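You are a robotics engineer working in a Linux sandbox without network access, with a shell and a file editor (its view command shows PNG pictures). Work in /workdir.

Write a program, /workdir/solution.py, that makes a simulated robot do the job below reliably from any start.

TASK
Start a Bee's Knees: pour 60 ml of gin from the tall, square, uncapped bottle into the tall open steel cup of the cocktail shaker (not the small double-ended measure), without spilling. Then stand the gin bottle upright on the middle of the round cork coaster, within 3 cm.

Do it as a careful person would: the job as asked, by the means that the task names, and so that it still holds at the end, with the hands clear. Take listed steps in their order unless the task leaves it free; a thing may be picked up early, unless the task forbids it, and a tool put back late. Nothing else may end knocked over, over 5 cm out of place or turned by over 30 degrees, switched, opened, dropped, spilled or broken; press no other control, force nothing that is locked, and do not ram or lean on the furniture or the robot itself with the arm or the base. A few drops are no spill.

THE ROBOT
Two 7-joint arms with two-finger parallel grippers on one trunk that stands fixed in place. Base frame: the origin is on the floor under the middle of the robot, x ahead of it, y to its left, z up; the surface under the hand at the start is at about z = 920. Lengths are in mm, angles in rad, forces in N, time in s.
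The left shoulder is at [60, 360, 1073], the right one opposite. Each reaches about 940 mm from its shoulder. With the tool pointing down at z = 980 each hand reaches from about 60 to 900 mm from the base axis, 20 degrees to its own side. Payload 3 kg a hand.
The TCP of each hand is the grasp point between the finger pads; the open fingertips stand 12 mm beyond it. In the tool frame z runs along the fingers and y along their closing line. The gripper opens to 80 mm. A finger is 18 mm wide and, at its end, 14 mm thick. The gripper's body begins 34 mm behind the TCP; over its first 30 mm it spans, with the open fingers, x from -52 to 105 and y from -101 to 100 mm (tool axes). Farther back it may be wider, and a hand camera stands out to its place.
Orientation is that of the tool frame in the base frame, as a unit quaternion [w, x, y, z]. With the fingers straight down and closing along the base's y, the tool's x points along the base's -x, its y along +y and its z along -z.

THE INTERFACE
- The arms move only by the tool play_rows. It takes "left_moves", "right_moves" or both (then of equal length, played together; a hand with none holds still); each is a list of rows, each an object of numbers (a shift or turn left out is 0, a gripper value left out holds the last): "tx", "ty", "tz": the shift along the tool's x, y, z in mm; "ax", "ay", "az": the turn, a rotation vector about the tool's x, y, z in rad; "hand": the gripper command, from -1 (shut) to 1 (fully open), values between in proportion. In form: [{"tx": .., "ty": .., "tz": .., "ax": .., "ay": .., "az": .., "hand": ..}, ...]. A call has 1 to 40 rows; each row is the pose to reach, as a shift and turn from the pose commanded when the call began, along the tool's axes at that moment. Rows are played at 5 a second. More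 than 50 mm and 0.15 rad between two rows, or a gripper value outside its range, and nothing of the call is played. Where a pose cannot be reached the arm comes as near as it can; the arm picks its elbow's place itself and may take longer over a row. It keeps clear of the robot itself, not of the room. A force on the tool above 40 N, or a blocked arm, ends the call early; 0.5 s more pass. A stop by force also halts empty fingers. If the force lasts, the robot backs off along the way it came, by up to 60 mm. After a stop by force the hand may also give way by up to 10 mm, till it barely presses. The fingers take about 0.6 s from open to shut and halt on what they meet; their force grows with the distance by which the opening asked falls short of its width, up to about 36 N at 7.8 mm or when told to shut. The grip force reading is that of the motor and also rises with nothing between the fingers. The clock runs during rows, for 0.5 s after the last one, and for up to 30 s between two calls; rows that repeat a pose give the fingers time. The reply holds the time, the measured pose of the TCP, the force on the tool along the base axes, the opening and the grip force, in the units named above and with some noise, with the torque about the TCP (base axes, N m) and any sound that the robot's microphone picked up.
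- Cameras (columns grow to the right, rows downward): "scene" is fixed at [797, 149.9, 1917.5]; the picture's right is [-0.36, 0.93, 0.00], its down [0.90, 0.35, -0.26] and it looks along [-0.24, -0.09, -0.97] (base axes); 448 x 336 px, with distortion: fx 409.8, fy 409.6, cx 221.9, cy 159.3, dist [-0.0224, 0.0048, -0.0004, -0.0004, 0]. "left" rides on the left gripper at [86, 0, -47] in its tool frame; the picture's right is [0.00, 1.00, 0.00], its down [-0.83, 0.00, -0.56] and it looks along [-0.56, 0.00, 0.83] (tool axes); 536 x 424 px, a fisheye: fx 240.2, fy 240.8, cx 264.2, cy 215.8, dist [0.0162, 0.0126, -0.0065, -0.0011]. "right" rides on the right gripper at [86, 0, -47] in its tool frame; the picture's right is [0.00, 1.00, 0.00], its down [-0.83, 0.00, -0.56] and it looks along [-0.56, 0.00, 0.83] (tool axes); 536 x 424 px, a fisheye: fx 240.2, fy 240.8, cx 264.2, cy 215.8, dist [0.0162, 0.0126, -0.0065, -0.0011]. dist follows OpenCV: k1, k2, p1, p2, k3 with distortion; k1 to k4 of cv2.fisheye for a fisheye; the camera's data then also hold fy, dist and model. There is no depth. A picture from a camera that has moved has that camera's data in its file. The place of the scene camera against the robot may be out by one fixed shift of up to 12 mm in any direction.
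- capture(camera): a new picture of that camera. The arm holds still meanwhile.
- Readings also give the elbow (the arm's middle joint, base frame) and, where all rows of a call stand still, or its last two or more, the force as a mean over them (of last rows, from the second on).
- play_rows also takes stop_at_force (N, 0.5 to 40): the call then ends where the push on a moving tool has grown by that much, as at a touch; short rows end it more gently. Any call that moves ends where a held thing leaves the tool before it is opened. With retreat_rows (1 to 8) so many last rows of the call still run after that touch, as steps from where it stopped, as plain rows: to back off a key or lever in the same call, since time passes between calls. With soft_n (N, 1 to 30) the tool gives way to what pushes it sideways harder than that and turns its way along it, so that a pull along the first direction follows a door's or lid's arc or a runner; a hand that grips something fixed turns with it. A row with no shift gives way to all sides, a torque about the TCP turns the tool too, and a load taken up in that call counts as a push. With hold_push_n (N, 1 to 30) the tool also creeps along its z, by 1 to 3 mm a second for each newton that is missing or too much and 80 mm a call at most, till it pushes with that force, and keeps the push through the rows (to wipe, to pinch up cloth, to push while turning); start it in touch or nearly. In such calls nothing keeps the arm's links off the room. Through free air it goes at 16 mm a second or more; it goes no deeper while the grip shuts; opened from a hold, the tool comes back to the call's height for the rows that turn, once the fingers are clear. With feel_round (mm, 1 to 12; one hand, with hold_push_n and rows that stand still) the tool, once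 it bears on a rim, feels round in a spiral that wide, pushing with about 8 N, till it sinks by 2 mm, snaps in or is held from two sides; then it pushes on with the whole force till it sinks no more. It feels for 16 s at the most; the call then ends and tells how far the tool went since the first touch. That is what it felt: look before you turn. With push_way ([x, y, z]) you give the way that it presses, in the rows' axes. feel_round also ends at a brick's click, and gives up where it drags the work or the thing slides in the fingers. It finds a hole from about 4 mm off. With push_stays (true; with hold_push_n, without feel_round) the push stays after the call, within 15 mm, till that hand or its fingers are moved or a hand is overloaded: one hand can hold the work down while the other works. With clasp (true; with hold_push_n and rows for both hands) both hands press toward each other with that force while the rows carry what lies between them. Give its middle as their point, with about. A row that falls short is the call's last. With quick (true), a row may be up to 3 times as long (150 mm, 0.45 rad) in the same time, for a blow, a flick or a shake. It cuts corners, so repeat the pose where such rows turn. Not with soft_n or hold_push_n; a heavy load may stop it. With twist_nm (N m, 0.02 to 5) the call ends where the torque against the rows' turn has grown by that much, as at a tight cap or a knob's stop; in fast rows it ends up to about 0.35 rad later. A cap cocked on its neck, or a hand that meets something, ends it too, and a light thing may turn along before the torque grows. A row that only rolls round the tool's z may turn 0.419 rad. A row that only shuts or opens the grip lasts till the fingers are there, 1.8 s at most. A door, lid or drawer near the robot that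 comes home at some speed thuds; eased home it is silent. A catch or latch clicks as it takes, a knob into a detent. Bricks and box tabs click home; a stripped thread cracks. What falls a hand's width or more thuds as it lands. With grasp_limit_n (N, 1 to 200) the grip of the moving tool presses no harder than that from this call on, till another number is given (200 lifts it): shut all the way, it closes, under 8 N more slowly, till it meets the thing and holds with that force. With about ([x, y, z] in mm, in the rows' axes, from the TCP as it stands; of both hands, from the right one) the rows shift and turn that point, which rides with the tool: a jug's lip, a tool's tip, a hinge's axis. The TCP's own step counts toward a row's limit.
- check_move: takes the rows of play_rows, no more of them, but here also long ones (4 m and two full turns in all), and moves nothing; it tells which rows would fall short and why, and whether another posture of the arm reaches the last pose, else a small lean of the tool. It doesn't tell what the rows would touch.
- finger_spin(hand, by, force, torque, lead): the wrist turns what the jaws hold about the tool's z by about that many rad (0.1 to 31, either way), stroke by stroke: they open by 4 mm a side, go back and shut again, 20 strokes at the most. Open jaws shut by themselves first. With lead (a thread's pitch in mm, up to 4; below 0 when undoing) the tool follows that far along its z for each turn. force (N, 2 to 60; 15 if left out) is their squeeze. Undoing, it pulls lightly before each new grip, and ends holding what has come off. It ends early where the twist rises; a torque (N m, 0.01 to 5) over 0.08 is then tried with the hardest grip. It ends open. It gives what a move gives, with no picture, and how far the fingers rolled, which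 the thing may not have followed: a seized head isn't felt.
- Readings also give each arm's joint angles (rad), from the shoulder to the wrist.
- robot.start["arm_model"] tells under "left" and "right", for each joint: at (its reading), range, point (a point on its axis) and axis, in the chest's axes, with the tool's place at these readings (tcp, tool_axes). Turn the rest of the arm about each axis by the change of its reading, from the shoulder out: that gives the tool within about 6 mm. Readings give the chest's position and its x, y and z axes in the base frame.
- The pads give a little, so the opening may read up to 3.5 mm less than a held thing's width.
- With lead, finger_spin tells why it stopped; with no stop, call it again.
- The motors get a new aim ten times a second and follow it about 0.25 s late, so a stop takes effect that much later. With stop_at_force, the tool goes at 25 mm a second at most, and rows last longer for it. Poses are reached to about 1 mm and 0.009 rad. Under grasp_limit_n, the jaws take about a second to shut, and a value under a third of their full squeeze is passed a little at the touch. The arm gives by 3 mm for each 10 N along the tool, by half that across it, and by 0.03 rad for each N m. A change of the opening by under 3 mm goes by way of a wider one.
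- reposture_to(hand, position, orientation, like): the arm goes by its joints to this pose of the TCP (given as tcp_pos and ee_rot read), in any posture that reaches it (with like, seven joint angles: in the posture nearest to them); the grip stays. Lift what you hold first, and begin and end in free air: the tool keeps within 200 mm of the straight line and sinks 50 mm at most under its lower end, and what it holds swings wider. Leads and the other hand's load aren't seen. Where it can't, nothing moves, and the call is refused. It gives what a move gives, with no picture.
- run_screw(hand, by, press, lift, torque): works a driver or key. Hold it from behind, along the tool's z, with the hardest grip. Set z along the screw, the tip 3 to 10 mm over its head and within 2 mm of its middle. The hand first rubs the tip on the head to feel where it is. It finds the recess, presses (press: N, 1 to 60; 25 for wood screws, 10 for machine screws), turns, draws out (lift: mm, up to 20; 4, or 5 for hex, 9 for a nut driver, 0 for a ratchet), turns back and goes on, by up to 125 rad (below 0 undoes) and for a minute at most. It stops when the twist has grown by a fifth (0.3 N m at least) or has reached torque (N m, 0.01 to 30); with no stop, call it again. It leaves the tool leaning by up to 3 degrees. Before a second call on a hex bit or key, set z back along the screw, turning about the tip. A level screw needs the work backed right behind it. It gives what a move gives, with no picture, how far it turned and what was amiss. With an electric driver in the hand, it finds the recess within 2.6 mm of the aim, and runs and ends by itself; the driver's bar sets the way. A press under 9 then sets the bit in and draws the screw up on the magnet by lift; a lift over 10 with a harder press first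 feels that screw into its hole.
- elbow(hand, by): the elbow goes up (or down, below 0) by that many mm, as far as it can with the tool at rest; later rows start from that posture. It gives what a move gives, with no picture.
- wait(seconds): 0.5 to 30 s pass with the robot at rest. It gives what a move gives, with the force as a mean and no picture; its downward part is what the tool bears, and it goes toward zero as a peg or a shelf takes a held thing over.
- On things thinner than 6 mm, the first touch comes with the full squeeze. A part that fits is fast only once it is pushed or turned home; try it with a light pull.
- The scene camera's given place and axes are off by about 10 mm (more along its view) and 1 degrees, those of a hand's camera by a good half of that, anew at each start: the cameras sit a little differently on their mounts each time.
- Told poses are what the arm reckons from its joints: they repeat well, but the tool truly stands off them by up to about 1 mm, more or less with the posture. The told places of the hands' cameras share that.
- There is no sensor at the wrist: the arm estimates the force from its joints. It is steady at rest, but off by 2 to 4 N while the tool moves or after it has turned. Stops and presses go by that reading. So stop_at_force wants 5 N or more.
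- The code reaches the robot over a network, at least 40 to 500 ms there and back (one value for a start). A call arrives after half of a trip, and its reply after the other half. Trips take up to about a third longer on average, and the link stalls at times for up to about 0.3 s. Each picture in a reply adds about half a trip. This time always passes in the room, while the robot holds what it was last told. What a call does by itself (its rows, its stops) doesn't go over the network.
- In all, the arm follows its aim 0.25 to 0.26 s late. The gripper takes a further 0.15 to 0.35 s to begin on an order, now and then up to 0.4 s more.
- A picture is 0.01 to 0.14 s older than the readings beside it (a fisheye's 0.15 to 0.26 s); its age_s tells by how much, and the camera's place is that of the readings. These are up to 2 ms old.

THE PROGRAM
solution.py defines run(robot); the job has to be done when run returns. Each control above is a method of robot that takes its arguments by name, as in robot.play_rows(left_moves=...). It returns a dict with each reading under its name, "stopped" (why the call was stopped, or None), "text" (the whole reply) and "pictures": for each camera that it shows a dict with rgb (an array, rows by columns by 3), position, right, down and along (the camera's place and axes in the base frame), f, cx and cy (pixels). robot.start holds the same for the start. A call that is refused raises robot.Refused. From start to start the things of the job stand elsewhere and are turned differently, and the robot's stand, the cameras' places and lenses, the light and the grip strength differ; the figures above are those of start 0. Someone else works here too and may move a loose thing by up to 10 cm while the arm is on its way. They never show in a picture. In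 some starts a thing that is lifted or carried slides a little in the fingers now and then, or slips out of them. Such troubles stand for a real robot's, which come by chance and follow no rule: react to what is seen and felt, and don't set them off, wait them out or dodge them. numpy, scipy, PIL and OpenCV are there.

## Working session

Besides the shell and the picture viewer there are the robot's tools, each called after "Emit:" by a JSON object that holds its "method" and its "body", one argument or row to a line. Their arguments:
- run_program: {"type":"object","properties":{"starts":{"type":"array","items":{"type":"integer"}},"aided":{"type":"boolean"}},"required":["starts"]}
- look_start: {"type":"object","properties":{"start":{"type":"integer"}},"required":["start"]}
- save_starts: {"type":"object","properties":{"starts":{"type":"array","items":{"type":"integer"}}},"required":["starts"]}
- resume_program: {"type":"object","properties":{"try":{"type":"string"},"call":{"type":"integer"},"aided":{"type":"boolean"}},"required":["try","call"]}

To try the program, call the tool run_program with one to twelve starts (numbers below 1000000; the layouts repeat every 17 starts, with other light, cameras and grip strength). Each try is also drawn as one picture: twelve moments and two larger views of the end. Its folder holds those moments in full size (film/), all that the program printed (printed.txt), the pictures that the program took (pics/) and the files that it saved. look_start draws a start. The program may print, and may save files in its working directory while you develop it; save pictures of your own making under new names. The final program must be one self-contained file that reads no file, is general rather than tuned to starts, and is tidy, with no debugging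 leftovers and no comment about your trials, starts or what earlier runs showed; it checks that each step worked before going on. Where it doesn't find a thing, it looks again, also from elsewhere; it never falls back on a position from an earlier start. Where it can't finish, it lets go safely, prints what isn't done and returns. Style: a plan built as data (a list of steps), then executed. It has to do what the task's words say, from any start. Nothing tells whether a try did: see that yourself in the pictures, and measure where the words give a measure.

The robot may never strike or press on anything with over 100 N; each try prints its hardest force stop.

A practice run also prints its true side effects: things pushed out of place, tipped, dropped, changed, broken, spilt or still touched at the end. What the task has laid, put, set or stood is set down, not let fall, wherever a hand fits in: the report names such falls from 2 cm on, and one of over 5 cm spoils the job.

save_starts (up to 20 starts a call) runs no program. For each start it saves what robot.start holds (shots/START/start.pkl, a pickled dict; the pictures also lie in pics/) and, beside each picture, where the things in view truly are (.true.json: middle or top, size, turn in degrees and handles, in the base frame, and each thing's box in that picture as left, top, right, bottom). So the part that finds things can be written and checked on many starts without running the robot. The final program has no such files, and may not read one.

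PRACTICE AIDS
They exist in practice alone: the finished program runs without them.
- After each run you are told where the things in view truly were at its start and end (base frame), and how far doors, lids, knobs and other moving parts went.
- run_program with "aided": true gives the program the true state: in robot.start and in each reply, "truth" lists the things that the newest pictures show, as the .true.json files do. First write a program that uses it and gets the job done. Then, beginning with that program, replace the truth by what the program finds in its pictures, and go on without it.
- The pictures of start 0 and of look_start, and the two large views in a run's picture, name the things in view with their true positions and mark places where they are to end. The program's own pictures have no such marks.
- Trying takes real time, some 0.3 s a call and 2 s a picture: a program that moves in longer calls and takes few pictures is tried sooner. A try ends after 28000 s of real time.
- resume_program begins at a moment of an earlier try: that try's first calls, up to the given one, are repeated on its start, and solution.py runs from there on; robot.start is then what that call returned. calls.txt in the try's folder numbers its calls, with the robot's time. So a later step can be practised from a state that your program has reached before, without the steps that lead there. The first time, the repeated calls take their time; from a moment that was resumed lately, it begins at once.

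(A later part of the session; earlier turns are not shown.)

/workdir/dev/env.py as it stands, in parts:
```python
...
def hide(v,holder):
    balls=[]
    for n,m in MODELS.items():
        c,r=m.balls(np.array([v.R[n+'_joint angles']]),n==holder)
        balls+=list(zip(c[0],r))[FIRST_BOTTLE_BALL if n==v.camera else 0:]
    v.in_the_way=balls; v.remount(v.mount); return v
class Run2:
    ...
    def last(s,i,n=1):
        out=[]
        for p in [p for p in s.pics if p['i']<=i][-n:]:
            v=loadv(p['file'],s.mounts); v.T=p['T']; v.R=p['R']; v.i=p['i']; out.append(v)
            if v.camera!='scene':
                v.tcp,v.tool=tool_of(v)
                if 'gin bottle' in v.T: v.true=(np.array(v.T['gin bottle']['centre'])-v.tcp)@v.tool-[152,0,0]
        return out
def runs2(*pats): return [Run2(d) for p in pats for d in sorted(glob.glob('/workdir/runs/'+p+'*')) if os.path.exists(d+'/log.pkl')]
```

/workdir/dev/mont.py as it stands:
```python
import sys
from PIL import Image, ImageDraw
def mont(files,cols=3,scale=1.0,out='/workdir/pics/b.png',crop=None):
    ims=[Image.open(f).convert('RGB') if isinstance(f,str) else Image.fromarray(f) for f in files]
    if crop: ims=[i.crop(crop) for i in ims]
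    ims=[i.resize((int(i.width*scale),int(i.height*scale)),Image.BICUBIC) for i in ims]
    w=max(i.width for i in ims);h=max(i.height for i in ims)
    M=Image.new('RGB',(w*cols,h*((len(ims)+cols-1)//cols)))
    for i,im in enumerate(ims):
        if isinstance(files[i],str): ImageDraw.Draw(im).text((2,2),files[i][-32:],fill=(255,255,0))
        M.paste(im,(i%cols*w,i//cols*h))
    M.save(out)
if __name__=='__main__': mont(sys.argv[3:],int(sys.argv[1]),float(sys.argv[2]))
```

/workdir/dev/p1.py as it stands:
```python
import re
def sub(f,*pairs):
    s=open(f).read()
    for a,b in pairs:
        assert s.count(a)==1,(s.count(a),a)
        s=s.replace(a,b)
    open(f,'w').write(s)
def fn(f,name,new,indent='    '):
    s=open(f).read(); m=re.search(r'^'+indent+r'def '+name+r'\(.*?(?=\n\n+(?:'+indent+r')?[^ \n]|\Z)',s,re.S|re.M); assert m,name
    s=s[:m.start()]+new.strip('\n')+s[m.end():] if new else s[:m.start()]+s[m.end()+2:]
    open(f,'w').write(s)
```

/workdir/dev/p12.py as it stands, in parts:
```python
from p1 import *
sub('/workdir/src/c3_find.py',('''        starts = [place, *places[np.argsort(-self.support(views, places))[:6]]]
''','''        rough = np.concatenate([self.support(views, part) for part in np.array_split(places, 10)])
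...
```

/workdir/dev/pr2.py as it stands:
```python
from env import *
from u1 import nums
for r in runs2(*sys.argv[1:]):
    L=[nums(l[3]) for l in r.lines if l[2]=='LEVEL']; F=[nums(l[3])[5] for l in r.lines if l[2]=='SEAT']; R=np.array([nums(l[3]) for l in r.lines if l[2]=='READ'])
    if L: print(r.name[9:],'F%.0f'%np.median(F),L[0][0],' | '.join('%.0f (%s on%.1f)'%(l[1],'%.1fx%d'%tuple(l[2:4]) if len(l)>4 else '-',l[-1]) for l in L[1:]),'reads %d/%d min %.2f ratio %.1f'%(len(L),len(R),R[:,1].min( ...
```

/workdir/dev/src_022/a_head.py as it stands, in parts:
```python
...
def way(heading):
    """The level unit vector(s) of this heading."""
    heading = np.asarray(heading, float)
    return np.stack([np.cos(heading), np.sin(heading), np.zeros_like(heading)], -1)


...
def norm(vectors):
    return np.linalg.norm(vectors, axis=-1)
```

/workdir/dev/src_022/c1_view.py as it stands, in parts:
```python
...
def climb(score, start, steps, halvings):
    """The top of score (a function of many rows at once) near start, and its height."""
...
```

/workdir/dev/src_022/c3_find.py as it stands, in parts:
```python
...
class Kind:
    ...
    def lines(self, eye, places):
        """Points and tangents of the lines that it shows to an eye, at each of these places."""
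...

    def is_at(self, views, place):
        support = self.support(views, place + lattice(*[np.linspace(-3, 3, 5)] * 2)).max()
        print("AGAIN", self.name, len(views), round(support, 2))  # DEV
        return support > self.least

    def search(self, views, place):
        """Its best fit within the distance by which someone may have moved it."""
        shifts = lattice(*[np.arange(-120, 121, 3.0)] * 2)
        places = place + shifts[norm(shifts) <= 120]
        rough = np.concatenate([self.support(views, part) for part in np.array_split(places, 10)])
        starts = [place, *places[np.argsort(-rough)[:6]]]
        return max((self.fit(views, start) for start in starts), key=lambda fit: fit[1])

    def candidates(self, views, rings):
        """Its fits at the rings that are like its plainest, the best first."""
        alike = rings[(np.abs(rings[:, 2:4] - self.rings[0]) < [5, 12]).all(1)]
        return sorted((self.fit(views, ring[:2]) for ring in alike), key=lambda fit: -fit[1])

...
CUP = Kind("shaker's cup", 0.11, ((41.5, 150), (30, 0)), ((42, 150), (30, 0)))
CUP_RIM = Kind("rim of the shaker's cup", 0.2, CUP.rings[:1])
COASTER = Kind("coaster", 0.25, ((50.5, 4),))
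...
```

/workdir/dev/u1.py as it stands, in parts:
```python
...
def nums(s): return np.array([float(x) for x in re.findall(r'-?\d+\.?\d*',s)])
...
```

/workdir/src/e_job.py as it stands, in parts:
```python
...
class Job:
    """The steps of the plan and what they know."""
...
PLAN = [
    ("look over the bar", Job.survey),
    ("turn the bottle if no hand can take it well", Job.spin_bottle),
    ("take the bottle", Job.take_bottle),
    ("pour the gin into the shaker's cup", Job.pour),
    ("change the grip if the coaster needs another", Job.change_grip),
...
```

```bash
cd /workdir/dev; python pr2.py 025; tail -16 ../runs/025_start412353/notes.txt | cut -c1-130; tail -9 ../runs/025_start412350/notes.txt | cut -c1-130; grep -h "AGAIN2\|TIGHT\|REFUSED" ../runs/025*/notes.txt; grep STATION ../runs/025_start412345/notes.txt | cut -c1-80; grep TAKE ../runs/025_start412353/notes.txt
```

```text
412345 F33 185.75 33 (83.5x6 on80.7) | 47 (83.2x4 on80.8) | 59 (83.4x2 on80.5) reads 4/4 min 0.24 ratio 4.1
412346 F44 186.03 36 (83.5x6 on80.5) | 50 (83.3x3 on80.6) | 53 (82.8x2 on80.9) | 63 (82.9x2 on80.5) reads 5/5 min 0.26 ratio 2.8
412347 F36 185.87 30 (83.5x6 on80.8) | 49 (83.5x4 on80.8) | 59 (83.1x2 on80.5) reads 4/4 min 0.28 ratio 2.1
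412348 F24 186.22 17 (83.5x6 on81.0) | 35 (83.5x6 on81.4) | 51 (83.8x4 on81.4) | 55 (83.5x2 on81.6) | 61 (83.4x2 on81.3) reads 6/6 min 0.34 ratio 3.4
412349 F33 185.7 30 (83.5x6 on80.8) | 48 (83.5x4 on80.8) | 52 (83.3x2 on81.2) | 60 (83.2x2 on80.9) reads 5/5 min 0.22 ratio 2.0
412350 F26 186.01 32 (83.5x6 on80.7) | 47 (83.3x4 on80.8) | 58 (83.3x2 on80.6) | 59 (82.1x2 on80.7) reads 5/5 min 0.29 ratio 3.1
412351 F28 186.45 34 (83.5x6 on80.6) | 46 (83.1x4 on80.8) | 56 (83.4x2 on80.8) | 59 (82.5x2 on80.8) reads 5/5 min 0.19 ratio 4.8
412352 F40 185.5 34 (83.5x6 on80.6) | 47 (83.1x4 on80.8) | 56 (83.3x2 on80.8) | 61 (82.4x2 on80.6) reads 5/5 min 0.26 ratio 2.4
412353 F45 186.59 34 (83.5x6 on80.6) | 52 (83.1x4 on80.5) | 54 (82.6x2 on80.9) | 61 (82.8x2 on80.6) reads 5/6 min 0.19 ratio 2.1
412354 F25 185.45 30 (83.5x6 on80.8) | 46 (83.5x4 on80.9) | 53 (83.5x2 on81.1) | 62 (83.1x2 on80.8) reads 5/5 min 0.34 ratio 3.8
412355 F32 185.79 33 (83.5x6 on80.7) | 48 (83.2x4 on80.8) | 55 (83.1x2 on80.8) | 61 (82.6x2 on80.6) reads 5/6 min 0.27 ratio 2.3
412356 F35 185.99 29 (83.5x6 on80.8) | 47 (83.5x4 on80.9) | 55 (83.5x2 on81.0) | 61 (82.8x2 on80.7) reads 5/5 min 0.29 ratio 3.6
201 329s TOUCH 1.1
203 331s SEAT [-152.2   -0.2   10. ] 0.27 74.8 45.2
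212 341s READ 172.82 0.34 0.11
212 341s SLID [ 0.   0.1 -0.1] 1.1
212 341s LEVEL 173.75 61.0 [82.8  2. ] 80.64
216 346s SEAT [-152.2   -0.3    9.9] 0.26 74.8 44.6
217 349s STATION -76.0 0.0 0.0 0.07 [-1.22 -0.66  1.27  2.74  2.15  1.91  0.81]
222 353s AGAIN coaster 3 0.58
224 356s SEAT [-152.2   -0.3    9.9] 0.28 74.8 44.6
232 369s UNDER [ 0.5 -1. ] 0.46
233 371s TOUCH 19.5
234 372s TOUCH 19.6
245 388s SEE 3 [-5.  7.  0.] 0.18
245 388s Could not see that it stands there: the bottle is no longer where it stood.
283 441s BAR [472.4  144.8    0.22] [ 311.  -133.5] [477.5 135.5] 19
283 441s Done: 61 ml are poured, and the bottle stands 11 mm from the coaster's middle.
186 338s AGAIN coaster 3 0.44
188 341s SEAT [-142.7    0.2    9.9] 0.27 74.9 26.7
193 352s UNDER [-1.  0.] 0.4
194 357s TOUCH 1.1
195 358s TOUCH 1.1
206 375s SEE 3 [-0.5 10.   0. ] 0.23
206 375s Could not see that it stands there: the bottle is no longer where it stood.
244 432s BAR [488.2 164.6   0.2] [ 716.5 -221.5] [487.5 162.5] 20
244 432s Done: 59 ml are poured, and the bottle stands 2 mm from the coaster's middle.
98 188s REFUSED [-0.43 -0.23 -0.21  1.18  0.24  2.17 -1.46] [-0.04 -0.35 -0.09  1.69  1.05  1.5  -0.47]
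38 57s REFUSED [-0.43 -0.23 -0.21  1.17  0.24  2.18 -1.46] [ 0.02 -0.28 -0.26  1.61  0.84  1.66 -0.47]
38 60s REFUSED [-0.48 -0.23 -0.18  1.17  0.25  2.18 -1.47] [ 0.1  -0.06 -0.46  1.39  0.88  1.78 -0.48]
101 201s REFUSED [-0.8  -0.32  0.48  1.38  0.92  1.8  -0.47] [-1.25 -0.44  1.2   1.59  1.65  1.46  0.51]
123 253s STATION -32.0 -1.0 False 8.31 [-0.14  0.8   0.64  1.24  2.49  0.33  0.1
207 380s STATION -76.0 0.0 0.0 0.04 [0.19 0.94 0.63 1.19 1.64 0.63 0.86]
38 55s TAKE left 252.27 [ 0.81 10.59  2.28 12.22]
```

```bash
cd /workdir/dev; cat > fp1.py <<'E'
from env import *
import env
from u1 import nums
rng=np.random.default_rng(1); env.print=lambda *a:None
tot=np.zeros(4); ct=np.zeros((2,2))
for r in runs2(*sys.argv[1:]):
    k=[j for j,l in enumerate(r.lines) if l[2]=='SEE'][0]; bar=nums([l for l in r.lines[:k] if l[2]=='BAR'][-1][3])
    sees=[l for l in r.lines if l[2]=='SEE'][:3]
    V=[[hide(v,None) for v in r.last(int(l[0]),int(nums(l[3])[0]))] for l in sees]
    for t in range(30):
        d=rng.uniform(15,100); b=bar[:3]+np.r_[d*way(rng.uniform(0,7))[:2],0]; ok=[]
        for views in V:
            pose,s=climb(partial(bottle_support,views,floor=0,sigma=1.5),b,(1,1,0),1); ok.append(s>.08 and norm(pose-b)<7)
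        tot+=[1,ok[0],ok[0] and ok[1],all(ok)]
        if ok[0]: print(r.name,'bottle d %.0f'%d,ok,round(s,2))
    for n,(kind,place) in enumerate(((CUP,bar[3:5]),(COASTER,bar[5:7]))):
        l=[l for l in r.lines if l[2]=='AGAIN' and l[3].startswith(kind.name)][0]; vs=r.last(int(l[0]),3); h=[m[3].split()[0] for m in r.lines if m[2]=='TAKE' and int(m[0])<int(l[0])][-1]
        vs=[hide(v,h) for v in vs]
        for t in range(60):
            d=rng.uniform(12,100); a=kind.is_at(vs,place+d*way(rng.uniform(0,7))[:2]); ct[n]+=[1,a]
            if a: print(r.name,kind.name,'d %.0f'%d)
print(tot,ct)
E
python fp1.py 025 > a.txt & python fp1.py 021 > b.txt; wait; cat a.txt b.txt | sed 's/np.True_/T/g; s/np.False_/F/g'
```

```text
025_start412345 shaker's cup d 22
025_start412345 shaker's cup d 31
025_start412345 shaker's cup d 13
025_start412345 coaster d 13
025_start412345 coaster d 14
025_start412345 coaster d 15
025_start412345 coaster d 16
025_start412345 coaster d 14
025_start412345 coaster d 15
025_start412345 coaster d 18
025_start412346 bottle d 32 [T, F, F] 0.02
025_start412346 shaker's cup d 12
025_start412346 coaster d 14
025_start412346 coaster d 16
025_start412346 coaster d 19
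025_start412346 coaster d 20
025_start412347 bottle d 15 [T, F, F] 0.06
025_start412347 coaster d 17
025_start412347 coaster d 13
025_start412347 coaster d 21
025_start412347 coaster d 12
025_start412347 coaster d 16
025_start412347 coaster d 15
025_start412348 shaker's cup d 18
025_start412348 shaker's cup d 13
025_start412348 shaker's cup d 85
025_start412348 shaker's cup d 16
025_start412348 coaster d 15
025_start412349 bottle d 22 [T, F, T] 0.11
025_start412349 bottle d 16 [T, T, T] 0.15
025_start412349 shaker's cup d 14
025_start412349 shaker's cup d 18
025_start412349 coaster d 15
025_start412349 coaster d 18
025_start412349 coaster d 18
025_start412349 coaster d 13
025_start412349 coaster d 15
025_start412349 coaster d 14
025_start412350 shaker's cup d 30
025_start412350 shaker's cup d 13
025_start412350 shaker's cup d 25
025_start412350 shaker's cup d 17
025_start412350 shaker's cup d 27
025_start412350 shaker's cup d 18
025_start412350 coaster d 24
025_start412351 bottle d 31 [T, F, F] 0.0
025_start412351 shaker's cup d 63
025_start412351 shaker's cup d 82
025_start412351 coaster d 26
025_start412351 coaster d 12
025_start412351 coaster d 18
025_start412351 coaster d 12
025_start412352 bottle d 47 [T, F, F] 0.03
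025_start412352 bottle d 24 [T, F, F] 0.04
025_start412352 bottle d 30 [T, F, F] 0.03
025_start412352 shaker's cup d 17
025_start412352 shaker's cup d 33
025_start412352 shaker's cup d 38
025_start412352 shaker's cup d 15
025_start412352 shaker's cup d 13
025_start412352 shaker's cup d 26
025_start412352 shaker's cup d 14
025_start412352 coaster d 13
025_start412352 coaster d 15
025_start412353 shaker's cup d 12
025_start412353 coaster d 16
025_start412353 coaster d 13
025_start412353 coaster d 16
025_start412353 coaster d 12
025_start412353 coaster d 16
025_start412354 shaker's cup d 16
025_start412354 coaster d 16
025_start412354 coaster d 21
025_start412354 coaster d 20
025_start412354 coaster d 22
025_start412354 coaster d 19
025_start412354 coaster d 15
025_start412354 coaster d 16
025_start412354 coaster d 20
025_start412354 coaster d 13
025_start412354 coaster d 23
025_start412354 coaster d 21
025_start412354 coaster d 13
025_start412354 coaster d 15
025_start412355 shaker's cup d 93
025_start412355 shaker's cup d 15
025_start412355 shaker's cup d 16
025_start412355 coaster d 12
025_start412355 coaster d 13
025_start412355 coaster d 13
025_start412356 shaker's cup d 18
025_start412356 shaker's cup d 64
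025_start412356 shaker's cup d 67
025_start412356 shaker's cup d 30
025_start412356 shaker's cup d 65
025_start412356 shaker's cup d 42
[360.   8.   1.   1.] [[720.  36.]
 [720.  52.]]
021_start1020 shaker's cup d 13
021_start1020 coaster d 13
021_start1020 coaster d 14
021_start1020 coaster d 19
021_start1020 coaster d 15
021_start1020 coaster d 16
021_start1020 coaster d 20
021_start1020 coaster d 14
021_start1020 coaster d 15
021_start1020 coaster d 18
021_start1020 coaster d 18
021_start1022 coaster d 14
021_start1022 coaster d 19
021_start1022 coaster d 16
021_start1022 coaster d 19
021_start1022 coaster d 20
021_start1023 shaker's cup d 15
021_start1023 shaker's cup d 88
021_start1023 shaker's cup d 19
021_start1023 shaker's cup d 18
021_start1023 shaker's cup d 13
021_start1023 coaster d 13
021_start1023 coaster d 12
021_start1023 coaster d 16
021_start1023 coaster d 15
021_start51001 bottle d 25 [T, F, F] 0.13
021_start51001 shaker's cup d 13
021_start51006 bottle d 42 [T, F, F] 0.02
021_start51006 bottle d 89 [T, F, T] 0.09
021_start51006 coaster d 19
021_start51006 coaster d 21
021_start51006 coaster d 19
021_start51006 coaster d 15
021_start51006 coaster d 25
021_start51006 coaster d 18
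021_start51006 coaster d 18
021_start51006 coaster d 25
021_start51006 coaster d 13
021_start51006 coaster d 15
021_start51006 coaster d 14
021_start51006 coaster d 24
021_start51006 coaster d 21
021_start51006 coaster d 22
021_start51008 shaker's cup d 13
021_start51008 shaker's cup d 23
021_start51008 shaker's cup d 25
021_start51008 shaker's cup d 17
021_start51008 shaker's cup d 16
021_start51008 shaker's cup d 17
021_start51008 coaster d 19
021_start51008 coaster d 22
021_start51008 coaster d 16
021_start51008 coaster d 16
021_start51010 bottle d 100 [T, F, F] 0.03
021_start51010 bottle d 50 [T, F, F] 0.06
021_start51010 coaster d 12
021_start51010 coaster d 12
021_start51011 shaker's cup d 17
021_start51011 shaker's cup d 22
021_start51011 shaker's cup d 15
021_start51011 shaker's cup d 13
021_start51011 shaker's cup d 14
021_start51011 coaster d 13
021_start51011 coaster d 15
021_start51011 coaster d 19
021_start51012 bottle d 33 [T, F, F] -0.0
021_start51012 bottle d 36 [T, F, F] -0.01
021_start51012 shaker's cup d 18
021_start51012 shaker's cup d 20
021_start51012 shaker's cup d 14
021_start51012 shaker's cup d 12
021_start51012 shaker's cup d 17
021_start51012 coaster d 16
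021_start51012 coaster d 20
021_start51012 coaster d 13
021_start51012 coaster d 16
021_start51012 coaster d 12
021_start51012 coaster d 18
021_start51012 coaster d 19
021_start51012 coaster d 20
021_start51012 coaster d 16
021_start51013 bottle d 91 [T, F, F] 0.04
021_start51013 shaker's cup d 13
021_start51013 shaker's cup d 16
021_start51013 shaker's cup d 15
021_start51013 shaker's cup d 16
021_start51013 shaker's cup d 18
021_start51013 shaker's cup d 16
021_start51013 coaster d 16
021_start51013 coaster d 15
021_start51013 coaster d 13
021_start51013 coaster d 13
021_start51014 shaker's cup d 15
021_start51014 shaker's cup d 17
021_start51014 coaster d 20
021_start51014 coaster d 12
021_start51014 coaster d 13
021_start51014 coaster d 23
021_start51014 coaster d 13
021_start51014 coaster d 18
021_start51014 coaster d 22
021_start51016 shaker's cup d 40
021_start51016 coaster d 18
021_start51016 coaster d 22
021_start51016 coaster d 16
[360.   8.   0.   0.] [[720.  32.]
 [720.  65.]]
```

```bash
cd /workdir/dev; cat > fp2.py <<'E'
from env import *
import env
from u1 import nums
rng=np.random.default_rng(1); env.print=lambda *a:None
for r in runs2(*sys.argv[1:]):
    out=[]
    for kind in(CUP,CUP_RIM,COASTER):
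        l=[l for l in r.lines if l[2]=='AGAIN' and l[3].startswith(kind.name)][0]; vs=r.last(int(l[0]),1 if kind is CUP_RIM else 3); h=[m[3].split()[0] for m in r.lines if m[2]=='TAKE' and int(m[0])<int(l[0])][-1]
        bar=nums([m for m in r.lines if m[2]=='BAR' and int(m[0])<int(l[0])][-1][3]); place=bar[5:7] if kind is COASTER else bar[3:5]
        if kind is CUP_RIM: vs[0].fingers_in_the_way=False
        else: vs=[hide(v,h) for v in vs]
        t=time.time(); p,s=kind.search(vs,place); t=time.time()-t
        fa=np.mean([kind.is_at(vs,place+rng.uniform(12,100)*way(rng.uniform(0,7))[:2]) for _ in range(60)])
        out.append('%5.1f %.2f fa%.2f %.1fs'%(norm(p-place),s,fa,t))
    print(r.name[9:].ljust(7),' | '.join(out))
E
python fp2.py 025 019 > a.txt & python fp2.py 021 020 > b.txt; wait; cat a.txt b.txt
```

```text
412345    6.5 0.20 fa0.02 0.5s |   3.0 0.53 fa0.00 0.2s |   0.5 0.56 fa0.05 0.4s
412346    0.7 0.22 fa0.02 0.4s |   3.0 0.53 fa0.00 0.1s |   7.8 0.60 fa0.10 0.2s
412347    2.1 0.17 fa0.03 0.5s |   1.6 0.45 fa0.00 0.1s |   1.1 0.65 fa0.07 0.2s
412348    2.2 0.36 fa0.05 0.4s |   1.1 0.45 fa0.00 0.1s |   0.5 0.70 fa0.02 0.2s
412349    2.1 0.27 fa0.13 0.4s |   1.5 0.53 fa0.00 0.1s |   0.5 0.70 fa0.05 0.3s
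412350    0.5 0.19 fa0.05 0.4s |   2.1 0.50 fa0.00 0.1s |  16.0 0.47 fa0.08 0.2s
412351    2.1 0.26 fa0.02 0.4s |   0.7 0.52 fa0.00 0.1s |   1.6 0.59 fa0.12 0.2s
412352    0.7 0.30 fa0.08 0.4s |   1.1 0.52 fa0.00 0.1s |   0.7 0.62 fa0.10 0.2s
412353    1.1 0.27 fa0.05 0.4s |   3.4 0.60 fa0.00 0.1s |   0.5 0.58 fa0.03 0.2s
412354    2.0 0.23 fa0.05 0.4s |   6.0 0.40 fa0.00 0.1s |   0.7 0.67 fa0.08 0.2s
412355    0.7 0.26 fa0.07 0.4s |   5.0 0.46 fa0.02 0.1s |   0.5 0.66 fa0.00 0.2s
412356    1.0 0.15 fa0.08 0.4s |   1.1 0.54 fa0.00 0.1s |   0.5 0.69 fa0.00 0.2s
171      48.3 0.25 fa0.02 0.5s |  51.2 0.61 fa0.02 0.2s |   0.7 0.60 fa0.03 0.2s
173       1.8 0.19 fa0.00 0.5s |   2.2 0.55 fa0.00 0.1s |   0.0 0.70 fa0.00 0.2s
174       3.9 0.21 fa0.03 0.5s |   3.0 0.52 fa0.00 0.1s |   1.6 0.72 fa0.05 0.2s
175       1.1 0.34 fa0.05 0.4s |   1.0 0.63 fa0.00 0.1s |   1.1 0.51 fa0.07 0.2s
176       2.1 0.24 fa0.10 0.4s |   4.1 0.52 fa0.02 0.1s |   0.7 0.68 fa0.13 0.2s
177       1.8 0.23 fa0.10 0.6s |   2.9 0.48 fa0.00 0.1s |   0.5 0.69 fa0.05 0.2s
179       1.5 0.19 fa0.02 0.4s |   2.2 0.35 fa0.00 0.1s |   0.7 0.67 fa0.13 0.2s
181       2.1 0.22 fa0.07 0.4s |   1.1 0.52 fa0.03 0.1s |   3.4 0.69 fa0.20 0.2s
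183       2.1 0.32 fa0.03 0.4s |   1.4 0.68 fa0.00 0.1s |   0.5 0.69 fa0.07 0.2s
184       2.5 0.28 fa0.10 0.4s |   3.2 0.56 fa0.03 0.1s |   0.5 0.71 fa0.03 0.2s
186       1.0 0.21 fa0.05 0.3s |   2.2 0.53 fa0.00 0.1s |   1.4 0.62 fa0.12 0.2s
1020      1.0 0.25 fa0.02 0.4s |   2.5 0.41 fa0.02 0.1s |   2.2 0.65 fa0.12 0.2s
1022      1.1 0.25 fa0.00 0.3s |   2.5 0.54 fa0.00 0.1s |   0.0 0.66 fa0.10 0.2s
1023      1.0 0.23 fa0.12 0.3s |   0.5 0.53 fa0.00 0.1s |   0.0 0.70 fa0.02 0.2s
51001     0.7 0.27 fa0.00 0.3s |   1.6 0.29 fa0.00 0.1s |   0.5 0.57 fa0.02 0.2s
51006     3.5 0.24 fa0.10 0.4s |   3.6 0.57 fa0.00 0.1s |   3.0 0.67 fa0.08 0.2s
51008     2.7 0.26 fa0.07 0.4s |   1.1 0.57 fa0.00 0.1s |   0.0 0.69 fa0.08 0.2s
51010     6.6 0.15 fa0.03 0.4s |   2.7 0.53 fa0.00 0.1s |   0.7 0.54 fa0.12 0.3s
51011     3.4 0.23 fa0.10 0.4s |   2.9 0.56 fa0.02 0.1s |   0.5 0.70 fa0.10 0.2s
51012     1.0 0.24 fa0.05 0.4s |   2.5 0.34 fa0.02 0.1s |   1.0 0.65 fa0.15 0.2s
51013     1.6 0.39 fa0.07 0.4s |   2.1 0.61 fa0.00 0.1s |   0.5 0.68 fa0.00 0.2s
51014     3.4 0.30 fa0.12 0.4s |   3.6 0.42 fa0.03 0.1s |   3.0 0.73 fa0.07 0.2s
51016     1.1 0.22 fa0.05 0.4s |   2.2 0.53 fa0.00 0.1s |   1.5 0.61 fa0.13 0.2s
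1024      1.1 0.15 fa0.03 0.4s |   1.1 0.53 fa0.00 0.1s |   1.0 0.71 fa0.03 0.2s
1025      1.5 0.33 fa0.07 0.4s |   0.5 0.64 fa0.00 0.1s |   0.5 0.48 fa0.03 0.2s
1027      2.9 0.18 fa0.03 0.5s | 118.5 0.29 fa0.03 0.1s |   1.1 0.68 fa0.13 0.2s
1028      1.5 0.27 fa0.12 0.6s |   2.5 0.39 fa0.00 0.1s |   0.5 0.68 fa0.10 0.4s
1029      1.1 0.25 fa0.07 0.4s |   2.1 0.49 fa0.00 0.1s |   0.5 0.67 fa0.08 0.2s
1030    109.1 0.15 fa0.02 0.4s |   1.1 0.52 fa0.00 0.1s |   1.4 0.62 fa0.07 0.2s
1032      1.1 0.27 fa0.00 0.4s |   0.0 0.48 fa0.00 0.1s |   1.1 0.68 fa0.20 0.2s
1035      0.5 0.35 fa0.08 0.4s |   2.0 0.57 fa0.02 0.1s |   1.0 0.63 fa0.15 0.2s
1036      2.0 0.20 fa0.05 0.4s |   2.9 0.52 fa0.00 0.1s |   2.1 0.64 fa0.17 0.2s
```

```bash
cd /workdir/dev; grep "AGAIN rim" ../runs/0{17,19,20,21,23,25}*/notes.txt | awk '{split($1,a,"/"); print $NF, a[3]}' | sort -n | head -14 | tr '\n' ';'; cat > fp3.py <<'E'
from env import *
import env
from u1 import nums
env.print=lambda *a:None
for r in runs2(*sys.argv[1:]):
    l=[m for m in r.lines if m[2]=='BAR'][0]; bar=nums(l[3]); vs=[hide(v,None) for v in r.last(int(l[0]),9)]; o=[]
    for c in('left','right','scene'):
        p,s=COASTER.search([v for v in vs if v.camera==c],bar[5:7]); o.append((norm(p-bar[5:7]),s))
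    if np.max(o)>4: print(r.name,np.array(o).ravel(),r.mounts['scene']*[57,57,57,1,1,1],len(r.spots))
E
python fp3.py 019 020 021 025
```

```text
0.01 020_start1028;0.02 020_start1028;0.08 020_start1027;0.1 020_start1027;0.11 017_start66;0.12 017_start66;0.13 017_start66;0.13 020_start1027;0.18 017_start66;0.19 023_start300003;0.21 020_start1027;0.23 020_start1027;0.27 020_start1027;0.28 021_start51001;021_start51013 [0.5  0.71 1.12 0.7  4.5  0.7 ] [ 0.53 -0.87  0.84 13.95 37.63  8.22] 817
025_start412350 [ 0.5   0.71  0.71  0.71 18.06  0.68] [  0.8    0.51   3.46  -2.13  31.01 -15.7 ] 1247
```

```bash
cd /workdir/dev; cat > q11.py <<'E'
from p1 import *
f='/workdir/src/c3_find.py'
fn(f,'is_at','')
sub(f,('''    def candidates(self, views, rings):''','''    def is_at(self, views, place):
        """Whether the views show it at this place, and nowhere near it better."""
        found, support = self.search(views, place)
        print("AGAIN", self.name, len(views), norm(found - place), round(support, 2))  # DEV
        return support > self.least and norm(found - place) < 8

    def candidates(self, views, rings):'''))
E
python q11.py; grep -n -B3 -A22 "def fit(self" ../src/c3_find.py; grep -n "is_at" mock.py
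cat > shift.py <<'E'

_survey=Job.survey
def _shifted(job):
    first=job.bar is None
    _survey(job)
    rng=np.random.default_rng(int(abs(job.link.robot.start['right_tcp_pos'][0])*10)); k=int(rng.integers(3)); d=rng.uniform(20,100)*way(rng.uniform(0,7))[:2]
    if first:
        print("Belief shifted",k,d)
        if k==0: job.bar.bottle[:2]+=d
        else: job.bar.places[(CUP,COASTER)[k-1]]+=d
PLAN[0]=(PLAN[0][0],_shifted)
E
sh mk.sh shim.py wrap.py shift.py
```

```text
89-        return consensus([view.support(*line, sigma).mean(1) for view, line in zip(views, lines)],
90-                         [view.sees(line[0]).mean(1) for view, line in zip(views, lines)])
91-
92:    def fit(self, views, place):
93-        """The place near this one where the views show it best, and its support."""
94-        return climb(partial(self.support, views), place, (1, 1), 1)
95-
96-    def search(self, views, place):
97-        """Its best fit within the distance by which someone may have moved it."""
98-        shifts = lattice(*[np.arange(-120, 121, 3.0)] * 2)
99-        places = place + shifts[norm(shifts) <= 120]
100-        rough = np.concatenate([self.support(views, part) for part in np.array_split(places, 10)])
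101-        starts = [place, *places[np.argsort(-rough)[:6]]]
102-        return max((self.fit(views, start) for start in starts), key=lambda fit: fit[1])
103-
104-    def is_at(self, views, place):
105-        """Whether the views show it at this place, and nowhere near it better."""
106-        found, support = self.search(views, place)
107-        print("AGAIN", self.name, len(views), norm(found - place), round(support, 2))  # DEV
108-        return support > self.least and norm(found - place) < 8
109-
110-    def candidates(self, views, rings):
111-        """Its fits at the rings that are like its plainest, the best first."""
112-        alike = rings[(np.abs(rings[:, 2:4] - self.rings[0]) < [5, 12]).all(1)]
113-        return sorted((self.fit(views, ring[:2]) for ring in alike), key=lambda fit: -fit[1])
114-
70:    env.has_slid=lambda v,s:abs(s[0]-m.held[1][0])>2; Kind.is_at=lambda s,v,p:norm(m.P[COASTER if s is COASTER else CUP]-p)<8; env.find_seat=lambda v,l:(m.held[1].copy(),.2); env.find_level=lambda v,s,lo,hi:m.level if lo<m.level<hi else None
```

Emit:
{"method": "run_program", "body": {
  "starts": [7001,7002,7003,7004,7005,7006,7007,7008,7009,7010],
  "aided": true
}}

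```text
start 7001: the program ran to its end; ended at 305 s after 200 calls; force stops 0; side effects: none; picture: runs/026_start7001/film.png
truly, at the start (base frame, mm): gin bottle middle [564.0, 8.0, 1072.0], turned -162.0 degrees; cocktail shaker middle [424.0, -99.0, 995.0], turned 96.0 degrees; coaster middle [277.0, 121.0, 923.0], turned 21.0 degrees
truly, at the end (base frame, mm): gin bottle middle [277.0, 121.0, 1078.0], turned 121.0 degrees; cocktail shaker middle [424.0, -99.0, 995.0], turned 96.0 degrees; coaster middle [277.0, 121.0, 923.0], turned 21.0 degrees; empty swing-top bottle stopper middle [545.0, 695.0, 1113.0], turned to -0.0 degrees (shut 0.0, open 180.0)
truly, parts that move: empty swing-top bottle stopper turns from 0 (shut) to 180 (open) degrees: -0 at the start, -0 to -0 on the way, -0 at the end; empty swing-top bottle bail turns from 0 (shut) to 170 (open) degrees: -0 at the start, -0 to -0 on the way, -0 at the end
38 Belief shifted 1 [-33.704  10.533]
199 Done: 58 ml are poured, and the bottle stands 1 mm from the coaster's middle.

start 7002: the program ran to its end; ended at 529 s after 312 calls; force stops 0; side effects: none; picture: runs/026_start7002/film.png
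truly, at the start (base frame, mm): gin bottle middle [888.0, -10.0, 1072.0], turned 113.0 degrees; cocktail shaker middle [717.0, -222.0, 995.0], turned 28.0 degrees; coaster middle [488.0, 162.0, 923.0], turned -137.0 degrees
truly, at the end (base frame, mm): gin bottle middle [488.0, 164.0, 1078.0], turned 150.0 degrees; cocktail shaker middle [717.0, -222.0, 995.0], turned 28.0 degrees; coaster middle [488.0, 162.0, 923.0], turned -137.0 degrees
truly, parts that move: empty swing-top bottle stopper turns from 0 (shut) to 180 (open) degrees: -0 at the start, -0 to -0 on the way, -0 at the end; empty swing-top bottle bail turns from 0 (shut) to 170 (open) degrees: -0 at the start, -0 to -0 on the way, -0 at the end; empty swing-top bottle lever turns from 0 (shut) to 135 (open) degrees: -0 at the start, -0 to -0 on the way, -0 at the end; middle bar drawer slides from 0 (shut) to 320 (open) mm: 0 at the start, 0 to 0 on the way, 0 at the end
38 Belief shifted 2 [87.687 -4.106]
312 Done: 63 ml are poured, and the bottle stands 0 mm from the coaster's middle.

start 7003: the program ran to its end; ended at 606 s after 364 calls; force stops 0; side effects: none; picture: runs/026_start7003/film.png
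truly, at the start (base frame, mm): gin bottle middle [719.0, -88.0, 1072.0], turned -8.0 degrees; cocktail shaker middle [847.0, 188.0, 995.0], turned 154.0 degrees; coaster middle [717.0, -219.0, 923.0], turned 112.0 degrees; coupe glass middle [435.0, -305.0, 979.0], turned -90.0 degrees; cocktail glass middle [506.0, -206.0, 979.0], turned -90.0 degrees; jigger middle [565.0, 285.0, 978.0], turned -90.0 degrees; lemon middle [562.0, -445.0, 951.0]; lemon middle [585.0, -494.0, 953.0]; lemon dish middle [570.0, -470.0, 939.0], turned -90.0 degrees; lemon twist middle [360.0, -452.0, 932.0], turned -90.0 degrees; lemon twist middle [376.0, -467.0, 932.0], turned -90.0 degrees; cocktail strainer middle [425.0, 430.0, 925.0], turned 110.0 degrees; garnish dish middle [375.0, -460.0, 929.0], turned -90.0 degrees; shaker lid middle [703.0, 260.0, 956.0], turned -90.0 degrees; lemon twist middle [344.0, -464.0, 932.0], turned -79.0 degrees
truly, at the end (base frame, mm): gin bottle middle [718.0, -218.0, 1078.0], turned -68.0 degrees; cocktail shaker middle [847.0, 188.0, 995.0], turned 154.0 degrees; coaster middle [717.0, -219.0, 923.0], turned 112.0 degrees
truly, parts that move: empty swing-top bottle stopper turns from 0 (shut) to 180 (open) degrees: -0 at the start, -0 to -0 on the way, -0 at the end
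38 Belief shifted 1 [ 15.916 -63.582]
121 Could not pour the gin into the shaker's cup: the bottle has slipped.
364 Done: 59 ml are poured, and the bottle stands 0 mm from the coaster's middle.

start 7004: the program ran to its end; ended at 494 s after 270 calls; force stops 0; side effects: none; picture: runs/026_start7004/film.png
truly, at the start (base frame, mm): gin bottle middle [808.0, 172.0, 1072.0], turned 30.0 degrees; cocktail shaker middle [654.0, 225.0, 995.0], turned -29.0 degrees; coaster middle [714.0, -38.0, 923.0], turned 74.0 degrees; jigger middle [565.0, 385.0, 978.0], turned -90.0 degrees; coupe glass middle [435.0, -205.0, 979.0], turned -90.0 degrees; shaker lid middle [703.0, 360.0, 956.0], turned -90.0 degrees; cocktail glass middle [506.0, -106.0, 979.0], turned -90.0 degrees; cocktail strainer middle [425.0, 530.0, 925.0], turned 110.0 degrees; ice cube middle [666.0, 534.0, 984.0], turned 5.0 degrees; ice cube middle [707.0, 500.0, 986.0], turned -51.0 degrees; ice cube middle [645.0, 518.0, 962.0], turned 93.0 degrees; ice cube middle [629.0, 551.0, 962.0], turned -159.0 degrees; ice cube middle [698.0, 497.0, 961.0], turned -167.0 degrees; ice cube middle [678.0, 518.0, 961.0], turned 121.0 degrees; ice cube middle [708.0, 532.0, 986.0], turned -23.0 degrees; ice cube middle [660.0, 566.0, 976.0], turned 50.0 degrees
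truly, at the end (base frame, mm): gin bottle middle [712.0, -41.0, 1078.0], turned 83.0 degrees; cocktail shaker middle [654.0, 225.0, 995.0], turned -29.0 degrees; coaster middle [714.0, -38.0, 923.0], turned 74.0 degrees
truly, parts that move: empty swing-top bottle stopper turns from 0 (shut) to 180 (open) degrees: -0 at the start, -0 to -0 on the way, -0 at the end
38 Belief shifted 2 [-37.619  11.472]
269 Done: 59 ml are poured, and the bottle stands 1 mm from the coaster's middle.

start 7005: the program ran to its end; ended at 401 s after 240 calls; force stops 0; side effects: none; picture: runs/026_start7005/film.png
truly, at the start (base frame, mm): gin bottle middle [368.0, -12.0, 1072.0], turned -17.0 degrees; cocktail shaker middle [314.0, -133.0, 995.0], turned -142.0 degrees; coaster middle [479.0, 136.0, 923.0], turned -116.0 degrees; shaker lid middle [547.0, -260.0, 956.0], turned 90.0 degrees
truly, at the end (base frame, mm): gin bottle middle [479.0, 138.0, 1078.0], turned -27.0 degrees; cocktail shaker middle [314.0, -133.0, 995.0], turned -142.0 degrees; coaster middle [479.0, 136.0, 923.0], turned -116.0 degrees
truly, parts that move: middle bar drawer slides from 0 (shut) to 320 (open) mm: 0 at the start, 0 to 0 on the way, 0 at the end
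38 Belief shifted 1 [-38.63  -75.116]
240 Done: 58 ml are poured, and the bottle stands 2 mm from the coaster's middle.

start 7006: the program ran to its end; ended at 459 s after 265 calls; force stops 0; side effects: none; picture: runs/026_start7006/film.png
truly, at the start (base frame, mm): gin bottle middle [674.0, -171.0, 1072.0], turned -143.0 degrees; cocktail shaker middle [823.0, 151.0, 995.0], turned -171.0 degrees; coaster middle [932.0, -249.0, 923.0], turned -101.0 degrees; coupe glass middle [435.0, -305.0, 979.0], turned -90.0 degrees; cocktail glass middle [506.0, -206.0, 979.0], turned -90.0 degrees; jigger middle [565.0, 285.0, 978.0], turned -90.0 degrees; shaker lid middle [703.0, 260.0, 956.0], turned -90.0 degrees; ice cube middle [707.0, 400.0, 986.0], turned -51.0 degrees; lemon middle [562.0, -445.0, 951.0]; ice cube middle [666.0, 434.0, 984.0], turned 5.0 degrees; ice cube middle [645.0, 418.0, 962.0], turned 93.0 degrees; ice cube middle [708.0, 432.0, 986.0], turned -23.0 degrees; lemon twist middle [360.0, -452.0, 932.0], turned -90.0 degrees; ice cube middle [698.0, 397.0, 961.0], turned -167.0 degrees; ice cube middle [732.0, 416.0, 986.0], turned -125.0 degrees; lemon twist middle [376.0, -467.0, 932.0], turned -90.0 degrees
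truly, at the end (base frame, mm): gin bottle middle [933.0, -248.0, 1078.0], turned -106.0 degrees; cocktail shaker middle [823.0, 151.0, 995.0], turned -171.0 degrees; coaster middle [932.0, -249.0, 923.0], turned -101.0 degrees
38 Belief shifted 1 [45.191 78.291]
265 Done: 61 ml are poured, and the bottle stands 1 mm from the coaster's middle.

start 7007: the program ran to its end; ended at 457 s after 251 calls; force stops 0; side effects: none; picture: runs/026_start7007/film.png
truly, at the start (base frame, mm): gin bottle middle [736.0, -45.0, 1072.0], turned 2.0 degrees; cocktail shaker middle [445.0, -168.0, 995.0], turned 89.0 degrees; coaster middle [524.0, 165.0, 923.0], turned -164.0 degrees
truly, at the end (base frame, mm): gin bottle middle [525.0, 164.0, 1078.0], turned 40.0 degrees; cocktail shaker middle [445.0, -168.0, 995.0], turned 89.0 degrees; coaster middle [524.0, 165.0, 923.0], turned -164.0 degrees
truly, parts that move: empty swing-top bottle stopper turns from 0 (shut) to 180 (open) degrees: -0 at the start, -0 to -0 on the way, -0 at the end; empty swing-top bottle bail turns from 0 (shut) to 170 (open) degrees: -0 at the start, -0 to -0 on the way, -0 at the end; empty swing-top bottle lever turns from 0 (shut) to 135 (open) degrees: -0 at the start, -0 to -0 on the way, -0 at the end; middle bar drawer slides from 0 (shut) to 320 (open) mm: 0 at the start, 0 to 0 on the way, 0 at the end
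38 Belief shifted 0 [37.01  44.095]
45 Could not take the bottle: the bottle is no longer where it stood.
251 Done: 59 ml are poured, and the bottle stands 0 mm from the coaster's middle.

start 7008: the program ran to its end; ended at 500 s after 283 calls; force stops 0; side effects: none; picture: runs/026_start7008/film.png
truly, at the start (base frame, mm): gin bottle middle [631.0, -184.0, 1072.0], turned 101.0 degrees; cocktail shaker middle [463.0, -323.0, 995.0], turned -4.0 degrees; coaster middle [355.0, 318.0, 923.0], turned -142.0 degrees
truly, at the end (base frame, mm): gin bottle middle [355.0, 317.0, 1078.0], turned -132.0 degrees; cocktail shaker middle [463.0, -323.0, 995.0], turned -4.0 degrees; coaster middle [356.0, 318.0, 923.0], turned -142.0 degrees
truly, parts that move: empty swing-top bottle stopper turns from 0 (shut) to 180 (open) degrees: -0 at the start, -0 to -0 on the way, -0 at the end; empty swing-top bottle bail turns from 0 (shut) to 170 (open) degrees: -0 at the start, -0 to -0 on the way, -0 at the end; middle bar drawer slides from 0 (shut) to 320 (open) mm: 0 at the start, 0 to 0 on the way, 0 at the end
39 Belief shifted 2 [-67.59  -52.589]
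283 Done: 59 ml are poured, and the bottle stands 1 mm from the coaster's middle.

start 7009: the program ran to its end; ended at 474 s after 287 calls; force stops 0; side effects: none; picture: runs/026_start7009/film.png
truly, at the start (base frame, mm): gin bottle middle [787.0, 106.0, 1072.0], turned -29.0 degrees; cocktail shaker middle [524.0, 97.0, 995.0], turned -176.0 degrees; coaster middle [679.0, -97.0, 923.0], turned 157.0 degrees; jigger middle [515.0, 285.0, 978.0], turned -90.0 degrees; shaker lid middle [653.0, 260.0, 956.0], turned -90.0 degrees; cocktail glass middle [456.0, -206.0, 979.0], turned -90.0 degrees; ice cube middle [657.0, 400.0, 986.0], turned -51.0 degrees; ice cube middle [617.0, 434.0, 984.0], turned 5.0 degrees; ice cube middle [658.0, 432.0, 986.0], turned -23.0 degrees; ice cube middle [682.0, 416.0, 986.0], turned -125.0 degrees; ice cube middle [595.0, 418.0, 962.0], turned 93.0 degrees; ice cube middle [648.0, 397.0, 961.0], turned -167.0 degrees; ice cube middle [628.0, 417.0, 961.0], turned 121.0 degrees; coupe glass middle [385.0, -305.0, 979.0], turned -90.0 degrees
truly, at the end (base frame, mm): gin bottle middle [680.0, -97.0, 1078.0], turned 10.0 degrees; cocktail shaker middle [524.0, 97.0, 995.0], turned -176.0 degrees; coaster middle [679.0, -97.0, 923.0], turned 157.0 degrees
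truly, parts that move: middle bar drawer slides from 0 (shut) to 320 (open) mm: 0 at the start, 0 to 0 on the way, 0 at the end
39 Belief shifted 0 [-80.212 -14.367]
46 Could not turn the bottle if no hand can take it well: the bottle is no longer where it stood.
285 Done: 62 ml are poured, and the bottle stands 1 mm from the coaster's middle.

start 7010: the program ran to its end; ended at 377 s after 233 calls; force stops 0; side effects: none; picture: runs/026_start7010/film.png
truly, at the start (base frame, mm): gin bottle middle [407.0, -65.0, 1072.0], turned 111.0 degrees; cocktail shaker middle [872.0, 201.0, 995.0], turned -9.0 degrees; coaster middle [873.0, -207.0, 923.0], turned 159.0 degrees; jigger middle [515.0, 285.0, 978.0], turned -90.0 degrees; cocktail glass middle [456.0, -206.0, 979.0], turned -90.0 degrees; coupe glass middle [385.0, -305.0, 979.0], turned -90.0 degrees; shaker lid middle [653.0, 260.0, 956.0], turned -90.0 degrees; cocktail strainer middle [376.0, 430.0, 925.0], turned 110.0 degrees; ice cube middle [657.0, 400.0, 986.0], turned -51.0 degrees; ice cube middle [617.0, 434.0, 984.0], turned 5.0 degrees; ice cube middle [595.0, 418.0, 962.0], turned 93.0 degrees
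truly, at the end (base frame, mm): gin bottle middle [871.0, -207.0, 1078.0], turned 165.0 degrees; cocktail shaker middle [872.0, 201.0, 995.0], turned -9.0 degrees; coaster middle [873.0, -207.0, 923.0], turned 159.0 degrees
truly, parts that move: empty swing-top bottle stopper turns from 0 (shut) to 180 (open) degrees: -0 at the start, -0 to -0 on the way, -0 at the end
38 Belief shifted 1 [71.671 33.784]
48 Could not take the bottle: the left hand did not arrive: out of reach.
233 Done: 60 ml are poured, and the bottle stands 1 mm from the coaster's middle.
```

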